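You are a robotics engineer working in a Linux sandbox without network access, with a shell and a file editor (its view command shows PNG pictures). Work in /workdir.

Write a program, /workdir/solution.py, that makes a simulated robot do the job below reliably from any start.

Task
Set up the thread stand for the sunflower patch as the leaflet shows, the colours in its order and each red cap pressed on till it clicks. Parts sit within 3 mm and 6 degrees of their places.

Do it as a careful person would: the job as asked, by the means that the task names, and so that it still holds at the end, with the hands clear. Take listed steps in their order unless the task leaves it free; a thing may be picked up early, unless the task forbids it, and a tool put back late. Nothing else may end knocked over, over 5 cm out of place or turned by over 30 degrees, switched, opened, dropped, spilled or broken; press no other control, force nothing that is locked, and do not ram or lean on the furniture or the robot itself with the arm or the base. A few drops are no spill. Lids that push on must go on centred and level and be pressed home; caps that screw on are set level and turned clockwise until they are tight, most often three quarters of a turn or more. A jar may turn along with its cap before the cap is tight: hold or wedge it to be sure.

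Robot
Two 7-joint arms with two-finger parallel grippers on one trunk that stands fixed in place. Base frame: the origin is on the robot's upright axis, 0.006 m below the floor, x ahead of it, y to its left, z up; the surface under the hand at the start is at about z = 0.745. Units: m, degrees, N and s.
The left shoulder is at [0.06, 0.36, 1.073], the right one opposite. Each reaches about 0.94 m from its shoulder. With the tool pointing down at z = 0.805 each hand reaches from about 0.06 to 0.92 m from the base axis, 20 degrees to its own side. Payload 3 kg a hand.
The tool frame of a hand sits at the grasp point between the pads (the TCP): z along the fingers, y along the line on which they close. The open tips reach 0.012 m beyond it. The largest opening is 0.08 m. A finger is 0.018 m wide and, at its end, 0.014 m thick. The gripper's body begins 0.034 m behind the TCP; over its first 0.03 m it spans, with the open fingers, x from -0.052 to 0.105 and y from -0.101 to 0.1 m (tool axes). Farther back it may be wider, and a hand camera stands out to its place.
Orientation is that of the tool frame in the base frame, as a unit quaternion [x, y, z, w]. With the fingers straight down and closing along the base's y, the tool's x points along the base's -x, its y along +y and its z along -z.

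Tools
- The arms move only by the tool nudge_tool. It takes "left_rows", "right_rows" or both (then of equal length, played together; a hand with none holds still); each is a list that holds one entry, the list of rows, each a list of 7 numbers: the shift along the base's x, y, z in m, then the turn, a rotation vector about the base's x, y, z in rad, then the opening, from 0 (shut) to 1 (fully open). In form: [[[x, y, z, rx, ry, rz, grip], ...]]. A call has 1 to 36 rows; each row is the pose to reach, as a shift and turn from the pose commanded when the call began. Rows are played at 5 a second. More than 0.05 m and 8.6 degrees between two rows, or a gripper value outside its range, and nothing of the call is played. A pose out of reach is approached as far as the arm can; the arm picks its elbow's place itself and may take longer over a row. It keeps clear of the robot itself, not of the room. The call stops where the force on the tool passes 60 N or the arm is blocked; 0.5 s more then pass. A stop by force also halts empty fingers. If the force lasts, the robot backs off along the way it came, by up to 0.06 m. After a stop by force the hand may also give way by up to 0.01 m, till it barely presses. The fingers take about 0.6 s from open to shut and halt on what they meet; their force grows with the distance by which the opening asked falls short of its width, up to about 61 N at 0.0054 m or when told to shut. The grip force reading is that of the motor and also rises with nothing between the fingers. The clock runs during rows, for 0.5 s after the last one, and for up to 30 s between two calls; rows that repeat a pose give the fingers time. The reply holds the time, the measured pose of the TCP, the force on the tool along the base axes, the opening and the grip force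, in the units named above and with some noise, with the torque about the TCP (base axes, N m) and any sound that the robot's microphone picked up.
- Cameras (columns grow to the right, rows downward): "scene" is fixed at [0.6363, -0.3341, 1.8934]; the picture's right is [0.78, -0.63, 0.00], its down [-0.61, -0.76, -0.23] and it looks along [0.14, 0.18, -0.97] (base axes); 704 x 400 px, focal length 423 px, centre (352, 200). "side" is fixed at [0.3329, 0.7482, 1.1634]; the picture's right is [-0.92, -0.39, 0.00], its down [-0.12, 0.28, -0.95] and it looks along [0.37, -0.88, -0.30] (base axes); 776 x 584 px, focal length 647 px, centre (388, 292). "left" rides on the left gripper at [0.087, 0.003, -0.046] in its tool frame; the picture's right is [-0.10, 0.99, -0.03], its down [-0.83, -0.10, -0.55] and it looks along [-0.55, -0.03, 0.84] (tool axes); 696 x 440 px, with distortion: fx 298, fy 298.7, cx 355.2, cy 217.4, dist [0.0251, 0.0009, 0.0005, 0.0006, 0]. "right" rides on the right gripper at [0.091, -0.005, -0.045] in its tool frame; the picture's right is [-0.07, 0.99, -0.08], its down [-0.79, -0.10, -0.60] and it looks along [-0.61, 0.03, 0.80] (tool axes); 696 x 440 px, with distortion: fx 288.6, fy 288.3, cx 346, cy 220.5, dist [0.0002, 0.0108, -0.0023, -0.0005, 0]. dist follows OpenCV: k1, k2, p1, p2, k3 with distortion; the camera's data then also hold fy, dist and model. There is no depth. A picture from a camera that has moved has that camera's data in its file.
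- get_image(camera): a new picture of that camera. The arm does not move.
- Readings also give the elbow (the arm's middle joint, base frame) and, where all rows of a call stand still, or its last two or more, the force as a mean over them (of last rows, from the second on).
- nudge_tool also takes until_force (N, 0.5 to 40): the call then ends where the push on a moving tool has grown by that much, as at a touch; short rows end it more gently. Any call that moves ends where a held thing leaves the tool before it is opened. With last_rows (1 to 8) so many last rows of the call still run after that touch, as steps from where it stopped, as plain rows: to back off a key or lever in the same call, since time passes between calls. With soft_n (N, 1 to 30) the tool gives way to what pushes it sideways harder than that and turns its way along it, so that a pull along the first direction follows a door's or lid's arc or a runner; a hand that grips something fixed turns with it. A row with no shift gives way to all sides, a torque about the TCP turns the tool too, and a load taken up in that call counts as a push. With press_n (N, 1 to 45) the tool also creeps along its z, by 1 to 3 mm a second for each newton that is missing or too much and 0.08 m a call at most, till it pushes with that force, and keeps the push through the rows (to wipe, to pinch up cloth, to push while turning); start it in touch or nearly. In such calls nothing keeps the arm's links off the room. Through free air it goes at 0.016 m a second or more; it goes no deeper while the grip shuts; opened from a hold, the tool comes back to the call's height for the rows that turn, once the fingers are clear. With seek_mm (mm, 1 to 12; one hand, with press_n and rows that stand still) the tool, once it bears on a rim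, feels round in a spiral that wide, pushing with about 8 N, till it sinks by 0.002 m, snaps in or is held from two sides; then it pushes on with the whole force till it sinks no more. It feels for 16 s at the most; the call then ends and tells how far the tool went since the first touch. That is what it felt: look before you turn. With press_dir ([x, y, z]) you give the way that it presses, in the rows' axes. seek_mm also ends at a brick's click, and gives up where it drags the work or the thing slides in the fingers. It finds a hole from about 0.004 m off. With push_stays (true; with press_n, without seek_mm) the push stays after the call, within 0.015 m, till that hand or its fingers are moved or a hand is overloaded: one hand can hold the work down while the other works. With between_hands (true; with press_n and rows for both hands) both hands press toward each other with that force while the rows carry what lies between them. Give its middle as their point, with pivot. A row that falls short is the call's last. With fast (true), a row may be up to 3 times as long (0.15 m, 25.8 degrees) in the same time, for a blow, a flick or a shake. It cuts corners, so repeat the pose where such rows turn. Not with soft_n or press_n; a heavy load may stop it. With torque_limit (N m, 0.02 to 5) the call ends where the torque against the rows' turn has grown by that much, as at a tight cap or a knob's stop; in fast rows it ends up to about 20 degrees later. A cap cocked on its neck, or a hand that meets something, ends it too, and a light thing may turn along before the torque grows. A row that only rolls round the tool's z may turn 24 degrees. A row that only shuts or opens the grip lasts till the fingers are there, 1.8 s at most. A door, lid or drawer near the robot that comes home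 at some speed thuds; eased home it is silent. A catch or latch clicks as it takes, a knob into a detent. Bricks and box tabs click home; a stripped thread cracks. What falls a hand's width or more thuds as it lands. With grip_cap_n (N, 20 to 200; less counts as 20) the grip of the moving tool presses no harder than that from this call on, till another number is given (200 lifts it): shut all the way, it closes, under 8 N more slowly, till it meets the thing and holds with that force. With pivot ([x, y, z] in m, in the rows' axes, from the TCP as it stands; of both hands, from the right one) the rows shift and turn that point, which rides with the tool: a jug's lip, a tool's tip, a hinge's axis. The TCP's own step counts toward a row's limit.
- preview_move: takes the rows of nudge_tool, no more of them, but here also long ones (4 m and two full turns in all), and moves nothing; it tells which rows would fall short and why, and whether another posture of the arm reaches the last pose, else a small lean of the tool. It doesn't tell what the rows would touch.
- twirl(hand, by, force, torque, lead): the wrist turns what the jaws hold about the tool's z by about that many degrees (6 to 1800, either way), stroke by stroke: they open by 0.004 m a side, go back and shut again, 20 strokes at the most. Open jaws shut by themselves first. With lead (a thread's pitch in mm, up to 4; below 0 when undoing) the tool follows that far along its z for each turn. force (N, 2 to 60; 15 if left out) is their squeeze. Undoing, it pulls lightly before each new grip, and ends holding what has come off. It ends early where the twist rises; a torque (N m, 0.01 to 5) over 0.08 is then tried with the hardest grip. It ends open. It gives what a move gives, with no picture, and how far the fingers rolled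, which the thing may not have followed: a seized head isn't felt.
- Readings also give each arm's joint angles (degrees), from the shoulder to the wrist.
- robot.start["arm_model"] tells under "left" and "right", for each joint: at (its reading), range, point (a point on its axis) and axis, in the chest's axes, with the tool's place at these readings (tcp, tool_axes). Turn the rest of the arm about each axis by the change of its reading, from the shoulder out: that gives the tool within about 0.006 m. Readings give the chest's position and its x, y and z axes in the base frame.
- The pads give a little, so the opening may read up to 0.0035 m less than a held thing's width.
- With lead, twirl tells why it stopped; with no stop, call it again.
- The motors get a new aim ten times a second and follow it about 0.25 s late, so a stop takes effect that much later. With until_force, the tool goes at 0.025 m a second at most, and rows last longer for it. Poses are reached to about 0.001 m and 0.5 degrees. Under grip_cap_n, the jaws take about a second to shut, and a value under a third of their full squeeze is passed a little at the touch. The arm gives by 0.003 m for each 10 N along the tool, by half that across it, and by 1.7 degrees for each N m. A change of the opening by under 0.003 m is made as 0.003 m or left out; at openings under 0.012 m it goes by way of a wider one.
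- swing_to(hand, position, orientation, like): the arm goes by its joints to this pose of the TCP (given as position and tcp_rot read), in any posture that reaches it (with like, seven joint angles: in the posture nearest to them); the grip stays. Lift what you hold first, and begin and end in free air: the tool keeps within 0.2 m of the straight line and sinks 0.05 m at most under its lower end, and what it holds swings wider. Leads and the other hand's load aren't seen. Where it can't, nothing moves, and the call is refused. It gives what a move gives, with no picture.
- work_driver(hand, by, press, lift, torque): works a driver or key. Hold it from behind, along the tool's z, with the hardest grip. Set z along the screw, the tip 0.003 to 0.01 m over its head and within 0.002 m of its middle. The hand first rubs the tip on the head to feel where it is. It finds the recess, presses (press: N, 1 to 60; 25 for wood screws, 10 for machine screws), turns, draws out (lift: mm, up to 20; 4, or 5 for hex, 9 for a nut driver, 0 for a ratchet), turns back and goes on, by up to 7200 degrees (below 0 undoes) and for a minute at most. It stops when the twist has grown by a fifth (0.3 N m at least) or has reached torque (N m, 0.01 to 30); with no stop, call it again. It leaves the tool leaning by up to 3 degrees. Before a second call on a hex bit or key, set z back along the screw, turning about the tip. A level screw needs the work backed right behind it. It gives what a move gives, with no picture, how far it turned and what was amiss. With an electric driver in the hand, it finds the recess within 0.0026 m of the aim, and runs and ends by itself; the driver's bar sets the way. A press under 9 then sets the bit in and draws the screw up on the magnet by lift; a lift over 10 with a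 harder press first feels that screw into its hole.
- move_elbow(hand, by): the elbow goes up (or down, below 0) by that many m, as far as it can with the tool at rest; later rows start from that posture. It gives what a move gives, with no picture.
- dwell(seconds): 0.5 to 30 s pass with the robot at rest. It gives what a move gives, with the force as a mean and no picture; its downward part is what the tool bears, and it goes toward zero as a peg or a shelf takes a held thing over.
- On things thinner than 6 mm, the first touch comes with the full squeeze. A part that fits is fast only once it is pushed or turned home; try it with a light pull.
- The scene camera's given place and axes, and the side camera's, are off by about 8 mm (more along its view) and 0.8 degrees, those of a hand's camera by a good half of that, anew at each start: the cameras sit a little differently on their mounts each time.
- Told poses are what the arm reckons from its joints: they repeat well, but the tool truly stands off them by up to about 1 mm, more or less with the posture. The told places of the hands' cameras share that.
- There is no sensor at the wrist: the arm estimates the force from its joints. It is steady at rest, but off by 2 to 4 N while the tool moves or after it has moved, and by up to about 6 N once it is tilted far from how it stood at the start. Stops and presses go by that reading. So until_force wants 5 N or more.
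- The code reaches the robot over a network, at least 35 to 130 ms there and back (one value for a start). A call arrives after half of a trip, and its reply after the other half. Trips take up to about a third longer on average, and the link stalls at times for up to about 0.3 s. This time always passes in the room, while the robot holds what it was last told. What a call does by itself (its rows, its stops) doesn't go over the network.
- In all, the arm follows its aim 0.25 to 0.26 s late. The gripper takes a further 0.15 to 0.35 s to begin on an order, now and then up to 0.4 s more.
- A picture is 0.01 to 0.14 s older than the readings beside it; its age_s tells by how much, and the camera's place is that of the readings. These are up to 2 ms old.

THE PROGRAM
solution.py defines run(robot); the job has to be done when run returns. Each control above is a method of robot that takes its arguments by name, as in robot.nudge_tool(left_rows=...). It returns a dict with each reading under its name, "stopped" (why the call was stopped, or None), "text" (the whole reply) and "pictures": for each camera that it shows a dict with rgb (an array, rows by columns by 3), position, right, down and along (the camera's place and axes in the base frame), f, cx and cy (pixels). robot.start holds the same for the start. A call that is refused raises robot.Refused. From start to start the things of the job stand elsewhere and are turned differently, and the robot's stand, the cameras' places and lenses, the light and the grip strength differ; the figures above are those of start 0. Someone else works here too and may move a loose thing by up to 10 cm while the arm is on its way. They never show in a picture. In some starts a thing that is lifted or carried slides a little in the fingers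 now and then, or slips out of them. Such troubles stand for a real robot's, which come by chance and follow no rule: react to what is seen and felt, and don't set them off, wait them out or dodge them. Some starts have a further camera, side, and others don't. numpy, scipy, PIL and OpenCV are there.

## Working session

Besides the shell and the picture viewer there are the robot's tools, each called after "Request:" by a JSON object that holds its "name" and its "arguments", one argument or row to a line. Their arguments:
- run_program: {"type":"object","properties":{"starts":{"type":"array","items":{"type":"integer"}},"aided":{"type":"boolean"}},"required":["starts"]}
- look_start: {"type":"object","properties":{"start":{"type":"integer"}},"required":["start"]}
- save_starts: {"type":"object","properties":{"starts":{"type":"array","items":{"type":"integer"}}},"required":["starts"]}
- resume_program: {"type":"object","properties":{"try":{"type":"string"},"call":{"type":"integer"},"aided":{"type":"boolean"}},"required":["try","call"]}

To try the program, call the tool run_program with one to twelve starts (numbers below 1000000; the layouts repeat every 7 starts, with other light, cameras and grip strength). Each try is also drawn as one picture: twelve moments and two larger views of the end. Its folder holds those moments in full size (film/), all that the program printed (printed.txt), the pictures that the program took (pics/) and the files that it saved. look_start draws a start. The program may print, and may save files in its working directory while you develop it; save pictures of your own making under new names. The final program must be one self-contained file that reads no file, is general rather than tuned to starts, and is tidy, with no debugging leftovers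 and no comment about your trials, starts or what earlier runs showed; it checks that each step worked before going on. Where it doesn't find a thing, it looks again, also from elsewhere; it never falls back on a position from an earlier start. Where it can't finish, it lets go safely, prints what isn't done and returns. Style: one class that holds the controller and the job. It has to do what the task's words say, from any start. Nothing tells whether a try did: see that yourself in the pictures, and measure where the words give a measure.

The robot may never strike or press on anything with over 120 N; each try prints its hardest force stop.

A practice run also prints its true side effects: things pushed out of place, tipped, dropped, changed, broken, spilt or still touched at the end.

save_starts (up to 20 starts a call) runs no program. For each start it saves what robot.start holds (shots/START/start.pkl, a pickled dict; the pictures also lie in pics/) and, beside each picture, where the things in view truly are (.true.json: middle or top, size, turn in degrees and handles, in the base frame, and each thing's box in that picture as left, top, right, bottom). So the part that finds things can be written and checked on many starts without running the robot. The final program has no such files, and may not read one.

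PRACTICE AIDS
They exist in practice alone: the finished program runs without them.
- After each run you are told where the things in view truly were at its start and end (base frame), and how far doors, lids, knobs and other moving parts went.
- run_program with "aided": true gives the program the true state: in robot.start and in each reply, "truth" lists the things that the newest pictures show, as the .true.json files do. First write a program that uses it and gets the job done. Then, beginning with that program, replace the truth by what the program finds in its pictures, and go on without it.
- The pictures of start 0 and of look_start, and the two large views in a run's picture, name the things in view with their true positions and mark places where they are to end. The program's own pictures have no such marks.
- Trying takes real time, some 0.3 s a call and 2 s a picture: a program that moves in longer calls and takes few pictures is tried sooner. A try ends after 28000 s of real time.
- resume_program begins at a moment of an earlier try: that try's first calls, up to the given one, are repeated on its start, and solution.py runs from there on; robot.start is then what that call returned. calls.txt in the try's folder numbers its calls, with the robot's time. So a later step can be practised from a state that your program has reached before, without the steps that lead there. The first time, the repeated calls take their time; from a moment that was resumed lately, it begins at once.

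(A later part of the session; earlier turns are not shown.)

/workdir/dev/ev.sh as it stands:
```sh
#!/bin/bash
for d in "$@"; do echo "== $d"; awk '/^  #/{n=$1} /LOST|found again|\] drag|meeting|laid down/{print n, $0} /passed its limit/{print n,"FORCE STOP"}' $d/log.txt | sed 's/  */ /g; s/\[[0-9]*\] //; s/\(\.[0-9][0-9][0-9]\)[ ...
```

```bash
cd /workdir && ls && ls runs && wc -l src/*.py && dev/ev.sh runs/028_start37 | head -120
```

```text
build.sh
dev
final.py
pics
runs
shots
solution.py
src
start0
v
015_start25
015_start27
015_start28
015_start30
015_start31
015_start32
015_start33
015_start34
015_start35
015_start36
015_start37
015_start38
021_start39
021_start40
021_start41
021_start42
021_start43
021_start44
021_start45
021_start46
021_start47
021_start48
021_start49
021_start50
022_start48
024_start48
025_start39
025_start40
025_start41
025_start42
025_start43
025_start44
025_start45
026_start30
026_start31
026_start46
026_start47
026_start48
026_start49
026_start50
027_start47
028_start27
028_start32
028_start33
028_start35
028_start36
028_start37
028_start38
    54 src/10_head.py
   261 src/20_geometry.py
   155 src/30_vision.py
   262 src/35_detect.py
   209 src/37_fallen.py
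   344 src/40_arm.py
   285 src/50_job.py
   161 src/55_plan.py
   127 src/58_track.py
   250 src/60_handle.py
   103 src/90_run.py
  2211 total
== runs/028_start37
#88 LOST reel|#132 found reel [0.738 0.155 0.757 ] 90.000|#142 found reel [0.681 0.175 0.757 ] 90.000|#152 found reel [0.739 0.154 0.757 ] 90.000|#162 found reel [0.680 0.175 0.757 ] 90.000|#173 found reel [0.739 0.154 0.757 ] 90.000|#179 found reel [0.784 0.248 0.737] 0.000|#189 found reel [0.738 0.155 0.757 ] 90.000|#194 meeting 2.083|#229 found reel [ 0.89 -0.108 0.757 ] 90.000|#239 found stand [ 0.778 -0.084 0.737] 0.000|#245 meeting 1.976|#420 LOST mast|#480 found mast [ 0.665 -0.183 0.779 ] 56.574|#542 found mast [ 0.764 -0.018 0.754] 90.000|
```

```bash
cd /workdir && cat src/10_head.py src/20_geometry.py src/30_vision.py
```

```text
"""Sets up the thread stand as its leaflet shows: seats, reels, caps, masts, guide bar.

Parts are measured by fitting their outlines in the pictures of the hand cameras, whose mounts are
calibrated first. The hands lean, with the camera on the upper side, so that they reach farther and
see the held part and its place together from above. Lengths are in m, angles in degrees.
"""
import itertools
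import re
from contextlib import suppress
from types import SimpleNamespace

import cv2
import numpy as np
from scipy.optimize import linear_sum_assignment
from scipy.spatial import KDTree
from scipy.spatial.transform import Rotation

MM = 0.001
UP = np.array([0.0, 0.0, 1.0])
SIDE = {"left": 1, "right": -1}
FULL_OPENING = 0.08
PICK_GAP, RELEASE_GAP = 5 * MM, 3 * MM
SNAG_MARGIN = 1.5 * MM  # more room for the hand after each grip that failed
HOVER = 0.06
PARKED_JOINTS = [-10, -26, 0, 150, -10, 48, -125]
TABLE_MIDDLE = np.array([0.66, 0, 0])  # where both arms reach best

# Proportions of the kit in mm. Its true size is measured and scales them all.
KIT = SimpleNamespace(
    plate_x=129.8, plate_y=55.8, plate_h=18.0, plate_round=3.2,
    pitch=60.0, spindle_y=-22.0, spindle_r=3.9, spindle_h=101.0, tip_r=2.5, tip_h=2.5,
    socket_x=92.0, socket_y=36.0, socket_r=11.0, socket_h=40.0, socket_bore=6.2,
    seat_r=22.0, seat_h=11.0, seat_round=1.7, seat_bore=5.2,
    reel_r=19.85, reel_h=62.0, flange_h=3.0, thread_r=17.1, reel_bore=4.5,
    cap_r=13.7, cap_h=13.0, cap_round=2.0, cap_bore=4.2,
    mast_r=5.8, mast_h=156.0, pin_r=4.0, pin_h=16.0, pin_tip=5.0,
    bar_x=110.0, bar_y=9.0, bar_h=13.0, bar_bore=4.1, eye_r=1.7, eye_pitch=40.0,
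    block_x=59.8, block_y=29.3, block_h=28.0, block_hole=30.0, block_floor=8.0,
    leaflet_w=435.0, leaflet_h=311.0, leaflet_slope=60.0)

# What marks the inside of an outline, as weights of red, green and blue; ANY takes any contrast.
LIGHT, DARK, RED, WOOD, ANY = range(5)
TONES = np.array([[0.33, 0.34, 0.33], [-0.33, -0.34, -0.33], [1, -0.7, -0.3], [1, 0, -1], [0, 0, 0]])
CHANCE_SUPPORT = 0.3  # so much of an outline finds edges where there is no such thing
CHANCE_GLEAM = 0.17  # and so much of a rod seems to gleam

# Thread colours: hue, and chroma as a share of white.
THREADS = {"blue": (-138, 0.15), "green": (118, 0.10), "yellow": (42, 0.33), "brown": (22, 0.10),
           "pink": (-20, 0.19), "purple": (-86, 0.11)}
# The leftmost reel's place in the leaflet's drawings (shares of width and height), and the step to the next.
DRAWN_REELS = {"step 3": (0.554, 0.680), "finished": (0.553, 0.202)}
DRAWN_STEP = np.array([0.0433, -0.0085])


# ---------------------------------------------------------------- shapes

def unit(v):
    return v / np.maximum(np.linalg.norm(v, axis=-1, keepdims=True), 1e-12)


def flat(v):
    return np.asarray(v) * [1, 1, 0]


def span(a, b):
    """Distance on the ground plan."""
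    return np.linalg.norm((np.asarray(a) - b)[..., :2], axis=-1)


def wrap(angle, period=360):
    return (angle + period / 2) % period - period / 2


def bearing(v):
    return np.degrees(np.arctan2(v[..., 1], v[..., 0]))


def turn(rotvec):
    return Rotation.from_rotvec(rotvec).as_matrix()


def yawed(angle):
    return turn(np.radians(angle) * UP)


def pointing(axis):
    """Axes whose z is the given direction and whose y is level."""
    return yawed(bearing(axis)) @ turn([0, np.arccos(np.clip(axis[2], -1, 1)), 0])


def lean(thing):
    return np.degrees(np.arccos(np.clip(thing.R[2, 2], -1, 1)))


def rod(r, z0, z1, tone=None, x=0.0, y=0.0, fillet=0.0, weight=1.0):
    return SimpleNamespace(round=True, mid=np.array([x, y, (z0 + z1) / 2]) * MM, tone=tone, weight=weight,
                           half=np.array([r, r, (z1 - z0) / 2]) * MM, fillet=fillet * MM)


def box(hx, hy, z0, z1, tone=None, x=0.0, y=0.0, fillet=0.0, weight=1.0):
    solid = rod(hx, z0, z1, tone, x, y, fillet, weight)
    solid.round, solid.half[1] = False, hy * MM
    return solid


def hole(r, z, x=0.0, y=0.0, weight=1.0):
    return rod(r, z, z, DARK, x, y, weight=weight)


def kit_shapes(k):
    """The solids of each kind of thing, about the middle of its underside."""
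    stand = [box(k.plate_x, k.plate_y, 0, k.plate_h, LIGHT, fillet=k.plate_round, weight=0.6)]
    for x in (np.arange(4) - 1.5) * k.pitch:
        stand.append(rod(k.spindle_r, k.plate_h, k.spindle_h - k.tip_h, ANY, x, k.spindle_y))
        stand.append(rod(k.tip_r, k.spindle_h - k.tip_h, k.spindle_h, None, x, k.spindle_y))
    for x in (-k.socket_x, k.socket_x):
        stand.append(rod(k.socket_r, k.plate_h, k.socket_h, None, x, k.socket_y))
        stand.append(hole(k.socket_bore, k.socket_h, x, k.socket_y))
    bar = [box(k.bar_x, k.bar_y, 0, k.bar_h, ANY, weight=0.1)]
    bar += [hole(k.bar_bore, k.bar_h, x) for x in (-k.socket_x, k.socket_x)]
    bar += [hole(k.eye_r, k.bar_h, x, weight=0.6) for x in (np.arange(4) - 1.5) * k.eye_pitch]
    return {
        "stand": stand,
        "bar": bar,
        "seat": [rod(k.seat_r, 0, k.seat_h, DARK, fillet=k.seat_round), hole(k.seat_bore, k.seat_h, weight=0.3)],
        "cap": [rod(k.cap_r, 0, k.cap_h, RED, fillet=k.cap_round)],
        "reel": [rod(k.reel_r, k.reel_h - k.flange_h, k.reel_h, LIGHT), hole(k.reel_bore, k.reel_h, weight=0.3),
                 rod(k.thread_r, k.flange_h, k.reel_h - k.flange_h, ANY, weight=0.35),
                 rod(k.reel_r, 0, k.flange_h, LIGHT, weight=0.5)],
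        "mast": [rod(k.mast_r, 0, k.mast_h - k.pin_h, ANY), rod(k.pin_r, k.mast_h - k.pin_h, k.mast_h - k.pin_tip, ANY),
                 rod(k.tip_r, k.mast_h - k.pin_tip, k.mast_h)],
        "block": [box(k.block_x, k.block_y, 0, k.block_h, WOOD)],
        "leaflet": [box(k.leaflet_w / 2, k.leaflet_h / 2, -1, 0, LIGHT, y=k.leaflet_h / 2)],
    }


SHAPES = kit_shapes(KIT)
# The parts in the order of the leaflet's steps, with their half sizes in mm.
PARTS = {"seat": (KIT.seat_r, KIT.seat_r, KIT.seat_h / 2), "reel": (KIT.reel_r, KIT.reel_r, KIT.reel_h / 2),
         "cap": (KIT.cap_r, KIT.cap_r, KIT.cap_h / 2), "mast": (KIT.mast_r, KIT.mast_r, KIT.mast_h / 2),
         "bar": (KIT.bar_x, KIT.bar_y, KIT.bar_h / 2)}
REVERSIBLE = ("seat", "reel", "bar")
RODS = ("mast", "bar")
# How many mm a part must have gone in for it to be let go.
SAFELY_IN = {"seat": 45, "reel": 45, "cap": 3.5, "mast": 7, "bar": 11}


def make(kind, p, R=None, size=1.0):
    return SimpleNamespace(kind=kind, shape=SHAPES[kind], p=np.array(p, float), R=np.eye(3) if R is None else np.array(R),
                           size=size, colour=None, place=None, presses=0, clicked=False, faint=False, snags=0)


def altered(original, **changes):
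    return SimpleNamespace(**{**vars(original), **changes})


def spot(thing, x=0.0, y=0.0, z=0.0):
    """A point of a thing, given in the kit's mm, in the base frame."""
    return thing.p + thing.R @ np.array([x, y, z]) * MM * thing.size


def middle(part):
    return spot(part, z=PARTS[part.kind][2])


def posed(part, centre, R):
    """A part with its middle at a point, and with these axes."""
    return altered(part, p=centre - R[:, 2] * PARTS[part.kind][2] * MM * part.size, R=R)


def flipped(part):
    return posed(part, middle(part), part.R * [1, -1, -1])


def places_on(carrier, kind):
    """The places for a kind of part on the stand or the block, from left to right.

    'at' is the part's underside when it is home, 'depth' its way there from the first touch.
    """
    k = KIT
    spindles = [((i - 1.5) * k.pitch, k.spindle_y) for i in range(4)]
    plan, home, entry = {
        ("stand", "seat"): (spindles, k.plate_h, k.spindle_h),
        ("stand", "reel"): (spindles, k.plate_h + k.seat_h, k.spindle_h),
        ("stand", "cap"): (spindles, k.plate_h + k.seat_h + k.reel_h, k.spindle_h),
        ("stand", "mast"): ([(-k.socket_x, k.socket_y), (k.socket_x, k.socket_y)], k.plate_h, k.socket_h),
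        ("stand", "bar"): ([(0, k.socket_y)], k.plate_h + k.mast_h - k.pin_h, k.plate_h + k.mast_h),
        ("block", "mast"): ([(-k.block_hole, 0), (k.block_hole, 0)], k.block_floor, k.block_h),
    }[carrier.kind, kind]
    return [SimpleNamespace(carrier=carrier, at=(x, y, home), depth=(entry - home) * MM * carrier.size) for x, y in plan]


def assembly(carrier, parts):
    """A carrier and the parts that stand upright in its places as one thing."""
    return altered(carrier, shape=carrier.shape + [altered(solid, mid=solid.mid + np.multiply(part.place.at, MM))
                                                   for part in parts if lean(part) < 1.5 for solid in part.shape])


def finger_shape(opening):
    """Both fingers in the tool frame."""
    y = opening / 2 / MM
    return [solid for s in (1, -1) for solid in (
        box(9, 7.5, -9, 12, y=s * (y + 7.5)), box(10, 8.5, -22, -9, y=s * (y + 13.5)),
        box(11, 13.5, -44, -22, y=s * (y + 13.5)))]


def pack(things):
    """All solids of some things as arrays: middle, axes, half sizes, roundness."""
    rows = [(t.p + t.R @ s.mid * t.size, t.R, (s.half - 0.4 * s.fillet) * t.size, s.round)
            for t in things for s in t.shape if s.half[2] > 0]
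    return [np.array(column) for column in zip(*rows)]


def surface_points(shape):
    """Points spread over a shape's faces."""
    points = []
    for solid in (s for s in shape if s.half[2] > 0):
        spacing = np.clip(np.sort(solid.half)[1] / 6, 5 * MM, 20 * MM)
        ticks = [np.linspace(-1, 1, 2 + int(2 * half / spacing)) for half in solid.half]
        grid = np.array(list(itertools.product(*ticks)))
        grid = grid[abs(grid).max(1) == 1]
        if solid.round:
            grid[:, :2] = unit(grid[:, :2]) * abs(grid[:, :2]).max(1)[:, None]
        points.append(solid.mid + grid * solid.half)
    return np.vstack(points)


SURFACES = {kind: surface_points(shape) for kind, shape in SHAPES.items()}


def surface(*things):
    points = [SURFACES[t.kind] if t.kind in SURFACES else surface_points(t.shape) for t in things]
    return np.vstack([np.zeros((0, 3))] + [t.p + local @ t.R.T * t.size for t, local in zip(things, points)])


def core(part):
    """Points well inside a part."""
    return 0.65 * surface(part) + 0.35 * middle(part)


def hidden(eye, points, things, grow):
    """Which points lie behind or inside the things, each grown by a margin."""
    if not things or not len(points):
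        return np.zeros(len(points), bool)
    mid, axes, half, is_round = pack(things)
    half = (half + grow)[:, None]
    start = np.einsum("sj,sjk->sk", eye - mid, axes)[:, None]
    ray = (points - eye) @ axes + 1e-12
    lo, hi = (-half - start) / ray, (half - start) / ray
    enter, leave = np.minimum(lo, hi).max(2), np.maximum(lo, hi).min(2)
    a, b = (ray[..., :2] ** 2).sum(2), (ray * start)[..., :2].sum(2)
    reach = b * b - a * ((start[..., :2] ** 2).sum(2) - half[..., 0] ** 2)
    root = np.sign(reach) * np.sqrt(abs(reach))
    enter = np.where(is_round[:, None], np.maximum(enter, (-b - root) / a), enter)
    leave = np.where(is_round[:, None], np.minimum(leave, (-b + root) / a), leave)
    return (np.maximum(enter, 0) < np.minimum(leave, 1)).any(0)


def inside(points, things, grow):
    """Which points lie inside the things, each grown by a margin."""
    mid, axes, half, is_round = pack(things)
    local = abs((points - mid[:, None]) @ axes)
    local[is_round, :, 0] = span(local[is_round], 0)
    return (local < half[:, None] + grow).all(2).any(0)


def solid_outline(solid, eye):
    """Points, tangents and outward directions of a solid's outline, seen from a point in its thing's frame."""
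    eye = eye - solid.mid
    half = solid.half - solid.fillet
    if solid.round:
        angle = np.linspace(0, 2 * np.pi, int(np.clip(solid.half[0] / MM * 4, 12, 56)), endpoint=False)
        wall = np.stack([np.cos(angle), np.sin(angle), 0 * angle], 1)
        rim = wall * half
    else:
        wall, rim = [], []
        for axis, sign in itertools.product((0, 1), (1, -1)):
            count = int(np.clip(solid.half[1 - axis] / MM / 2.5, 6, 40))
            for t in np.linspace(-1, 1, count + 2)[1:-1]:
                wall.append(sign * np.eye(3)[axis])
                rim.append((wall[-1] + t * np.eye(3)[1 - axis]) * half)
        wall, rim = np.array(wall), np.array(rim)
    if solid.half[2] == 0:
        shown = np.full(len(rim), unit(eye)[2] > 0.3)
        return rim[shown] + solid.mid, np.cross(UP, wall)[shown], wall[shown]
    pieces = []
    facing = ((eye - rim) * wall).sum(1) > 0
    for sign in (1, -1):
        shown = facing != (sign * eye[2] > half[2])
        pieces.append((rim[shown] + sign * half * UP, np.cross(UP, wall)[shown], wall[shown] + sign * UP))
    away = np.hypot(eye[0], eye[1])
    if solid.round and away > half[0] and half[2] > 4 * MM:
        heights = np.linspace(-half[2], half[2], int(np.clip(solid.half[2] / MM / 1.5, 3, 30)) + 2)[1:-1, None]
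        for sign in (1, -1):
            angle = np.arctan2(eye[1], eye[0]) + sign * np.arccos(half[0] / away)
            out = np.array([np.cos(angle), np.sin(angle), 0])
            pieces.append((out * half + heights * UP, 0 * heights + UP, 0 * heights + out))
    points, tangent, outward = (np.vstack(column) for column in zip(*pieces))
    normal = unit(np.cross(tangent, eye - points))
    normal *= np.sign((normal * outward).sum(1))[:, None]
    return points + solid.mid + solid.fillet * normal, tangent, normal


def outline(thing, eye):
    """Points, tangents, outward directions, tones and weights of a thing's outline in the base frame."""
    local_eye = (eye - thing.p) @ thing.R / thing.size
    pieces = []
    for solid in thing.shape:
        if solid.tone is not None:
            points, tangent, outward = solid_outline(solid, local_eye)
            pieces.append((thing.p + points @ thing.R.T * thing.size, tangent @ thing.R.T, outward @ thing.R.T,
                           np.full(len(points), solid.tone), np.full(len(points), solid.weight)))
    return [np.concatenate(column) for column in zip(*pieces)]


# ---------------------------------------------------------------- measuring in pictures

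def make_shot(picture, hand=None):
    """A picture with its camera. 'fingers' lists what of the robot is in the way."""
    axes = Rotation.from_matrix(np.stack([picture[k] for k in ("right", "down", "along")], 1)).as_matrix()
    return SimpleNamespace(
        rgb=cv2.GaussianBlur(np.asarray(picture["rgb"], np.float32), (0, 0), 0.8), hand=hand,
        eye=np.array(picture["position"], float), axes=axes, dist=picture.get("dist", np.zeros(5)),
        focal=np.array([picture["f"], picture.get("fy", picture["f"])]),
        centre=np.array([picture["cx"], picture["cy"]]) - 0.5, fingers=[], slack=7 * MM)


def distort(shot, xy):
    k1, k2, p1, p2, k3 = shot.dist
    x, y = np.moveaxis(np.clip(xy, -3, 3), -1, 0)
    r2 = np.minimum(x * x + y * y, 3.5)
    gain = 1 + r2 * (k1 + r2 * (k2 + r2 * k3))
    return np.stack([x * gain + 2 * p1 * x * y + p2 * (r2 + 2 * x * x),
                     y * gain + 2 * p2 * x * y + p1 * (r2 + 2 * y * y)], -1)


def project(shot, points):
    seen = (points - shot.eye) @ shot.axes
    return distort(shot, seen[..., :2] / np.maximum(seen[..., 2:], 1e-4)) * shot.focal + shot.centre


def rays(shot, pixels):
    goal = (pixels - shot.centre) / shot.focal
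    xy = goal
    for _ in range(8):
        xy = xy + 0.85 * (goal - distort(shot, xy))
    return np.concatenate([xy, np.ones_like(xy[..., :1])], -1) @ shot.axes.T


def at_height(shot, pixels, z):
    ray = rays(shot, pixels)
    return shot.eye + ray * (z - shot.eye[2]) / np.minimum(ray[..., 2:], -1e-3)


def in_frame(shot, pixels, border=3):
    return ((pixels >= border) & (pixels <= np.array(shot.rgb.shape[1::-1]) - 1 - border)).all(-1)


def sample(image, pixels):
    grid = np.asarray(pixels, np.float32)
    values = cv2.remap(image, grid.reshape(len(grid), -1, 2), None, cv2.INTER_LINEAR, borderMode=cv2.BORDER_REPLICATE)
    return values.reshape(grid.shape[:-1] + image.shape[2:])


def in_sight(shot, points, others=()):
    return (in_frame(shot, project(shot, points)) & ~hidden(shot.eye, points, shot.fingers, shot.slack)
            & ~hidden(shot.eye, points, others, 1.5 * MM))


def visible_outline(shot, thing, others):
    """The part of a thing's outline that a picture shows, with its pixels and their outward normals."""
    columns = outline(thing, shot.eye)
    own = ~hidden(shot.eye, columns[0], [thing], -0.3 * MM)
    shown = own & in_sight(shot, columns[0], others)
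    points, tangent, outward, tone, weight = (column[shown] for column in columns)
    pixels = project(shot, points)
    normal = unit(project(shot, points + 1e-4 * tangent) - pixels)[:, ::-1] * [1, -1]
    normal *= np.sign(((project(shot, points + 1e-4 * outward) - pixels) * normal).sum(1))[:, None]
    return SimpleNamespace(shot=shot, points=points, pixels=pixels, normal=normal, tone=tone, weight=weight,
                           share=shown.sum() / max(own.sum(), 1))


def contrast(step, tone):
    """How well colour steps (inside less outside; points first, colours last) agree with the tones."""
    shape = (len(tone),) + (1,) * (step.ndim - 2)
    return np.where((tone == ANY).reshape(shape), 0.6 * np.linalg.norm(step, axis=-1),
                    (step * TONES[tone].reshape(shape + (3,))).sum(-1))


def slide(shots, thing, others, reach, axes=((1, 0, 0), (0, 1, 0))):
    """The thing shifted along one or two axes, by up to reach, to where its outline has the best 'score'."""
    edges = [e for e in (visible_outline(shot, thing, others) for shot in shots) if len(e.points) >= 12]
    if not edges:
        return altered(thing, score=0.0)
    pixel_sizes = [np.linalg.norm(e.points.mean(0) - e.shot.eye) / e.shot.focal[0] for e in edges]
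    step = max(1.3 * min(pixel_sizes), reach / (18 if len(axes) > 1 else 80))
    ticks = np.arange(-int(reach / step), int(reach / step) + 1) * step
    shifts = np.array(list(itertools.product(ticks, repeat=len(axes)))) @ axes
    score = 0
    for edge, pixel_size in zip(edges, pixel_sizes):
        keep = slice(None, None, 1 + len(edge.points) // 150)
        pixels, rgb = project(edge.shot, edge.points[keep, None] + shifts), edge.shot.rgb
        across = edge.normal[keep, None] * max(step / pixel_size, 1.3)
        strength = contrast(sample(rgb, pixels - across) - sample(rgb, pixels + across), edge.tone[keep])
        score += (strength / (abs(strength) + 20)).sum(0) / (len(pixels) + 10) / len(shots)
    return altered(thing, p=thing.p + shifts[score.argmax()], score=score.max())


def find_edges(shot, thing, others, reach):
    """For each outline point: how many pixels outward the picture's edge lies, and how clear it is."""
    edge = visible_outline(shot, thing, others)
    if len(edge.points) < 6:
        return None
    ticks = np.arange(-reach - 1.5, reach + 1.51, 0.5)
    line = edge.pixels[:, None] + ticks[:, None] * edge.normal[:, None]
    along = edge.normal[:, None, ::-1] * [1, -1]
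    profile = sum(sample(shot.rgb, line + t * along) for t in (-1, 0, 1)) / 3
    strength = contrast(profile[:, :-4] - profile[:, 4:], edge.tone)
    before, here, after, ticks = strength[:, :-2], strength[:, 1:-1], strength[:, 2:], ticks[3:-3]
    merit = np.where((here >= before) & (here > after), np.maximum(here, 0), 0) * np.exp(-0.7 * (ticks / reach) ** 2)
    best = np.arange(len(merit)), merit.argmax(1)
    bend = np.minimum(before[best] - 2 * here[best] + after[best], -1e-6)
    edge.offset = ticks[best[1]] + np.clip(0.25 * (before[best] - after[best]) / bend, -0.25, 0.25)
    edge.clear = np.where(merit[best] > 0, np.clip((here[best] - 2.5) / 10, 0, 1), 0)
    edge.slope = np.stack([((project(shot, edge.points + 1e-4 * axis) - edge.pixels) * edge.normal).sum(1) / 1e-4
                           for axis in np.eye(3)], 1)
    return edge


def robust_solve(jacobian, offset, weight, stiffness, drift, width):
    """The step that explains most offsets, with a prior that pulls the drift so far back to zero."""
    step = np.zeros(jacobian.shape[1])
    for scale in np.geomspace(max(width, 0.5), max(width / 6, 0.4), 6):
        w = weight / (1 + ((offset - jacobian @ step) / scale) ** 2) ** 2
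        step = np.linalg.solve(jacobian.T @ (jacobian * w[:, None]) + np.diag(stiffness),
                               jacobian.T @ (w * offset) - stiffness * drift)
    return step


def fit(shots, thing, others, freedom, reaches=(5, 3, 2), pivot=None, frame=None):
    """The thing fitted to the pictures' edges.

    It tells which 'share' of its outline is in sight, the 'support' that this finds, and the 'evidence' of both.
    freedom: expected shift (mm) along and turn (degrees) about the frame's axes, and change of size (%).
    """
    frame = np.eye(3) if frame is None else frame
    pivot = thing.p if pivot is None else pivot
    sigma = np.concatenate([np.multiply(freedom[:3], MM), np.radians(freedom[3:6]), [freedom[6] / 100]])
    drift = np.zeros(7)
    thing = altered(thing, support=0.0, share=0.0, evidence=0.0)
    for reach in reaches:
        edges = [e for e in (find_edges(shot, thing, others, reach) for shot in shots) if e]
        if not edges:
            break
        slope, points, offset, clear, weight = (np.concatenate([getattr(e, name) for e in edges])
                                                for name in ("slope", "points", "offset", "clear", "weight"))
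        arm = points - pivot
        jacobian = np.hstack([slope @ frame, np.cross(arm, slope) @ frame, (arm * slope).sum(1)[:, None]])
        step = robust_solve(jacobian, offset, clear * weight, (sigma + 1e-8) ** -2, drift, reach)
        drift += step
        R = turn(frame @ step[3:6])
        found = (abs(offset - jacobian @ step) < 1.0) * np.minimum(3 * clear, 1)
        thing = altered(thing, p=pivot + frame @ step[:3] + R @ (thing.p - pivot) * (1 + step[6]), R=R @ thing.R,
                        size=thing.size * (1 + step[6]), support=np.average(found, weights=weight),
                        share=max(e.share for e in edges))
        thing.evidence = (thing.support - CHANCE_SUPPORT) * sum(e.share for e in edges) / len(shots)
        pivot = pivot + frame @ step[:3]
    return thing
```

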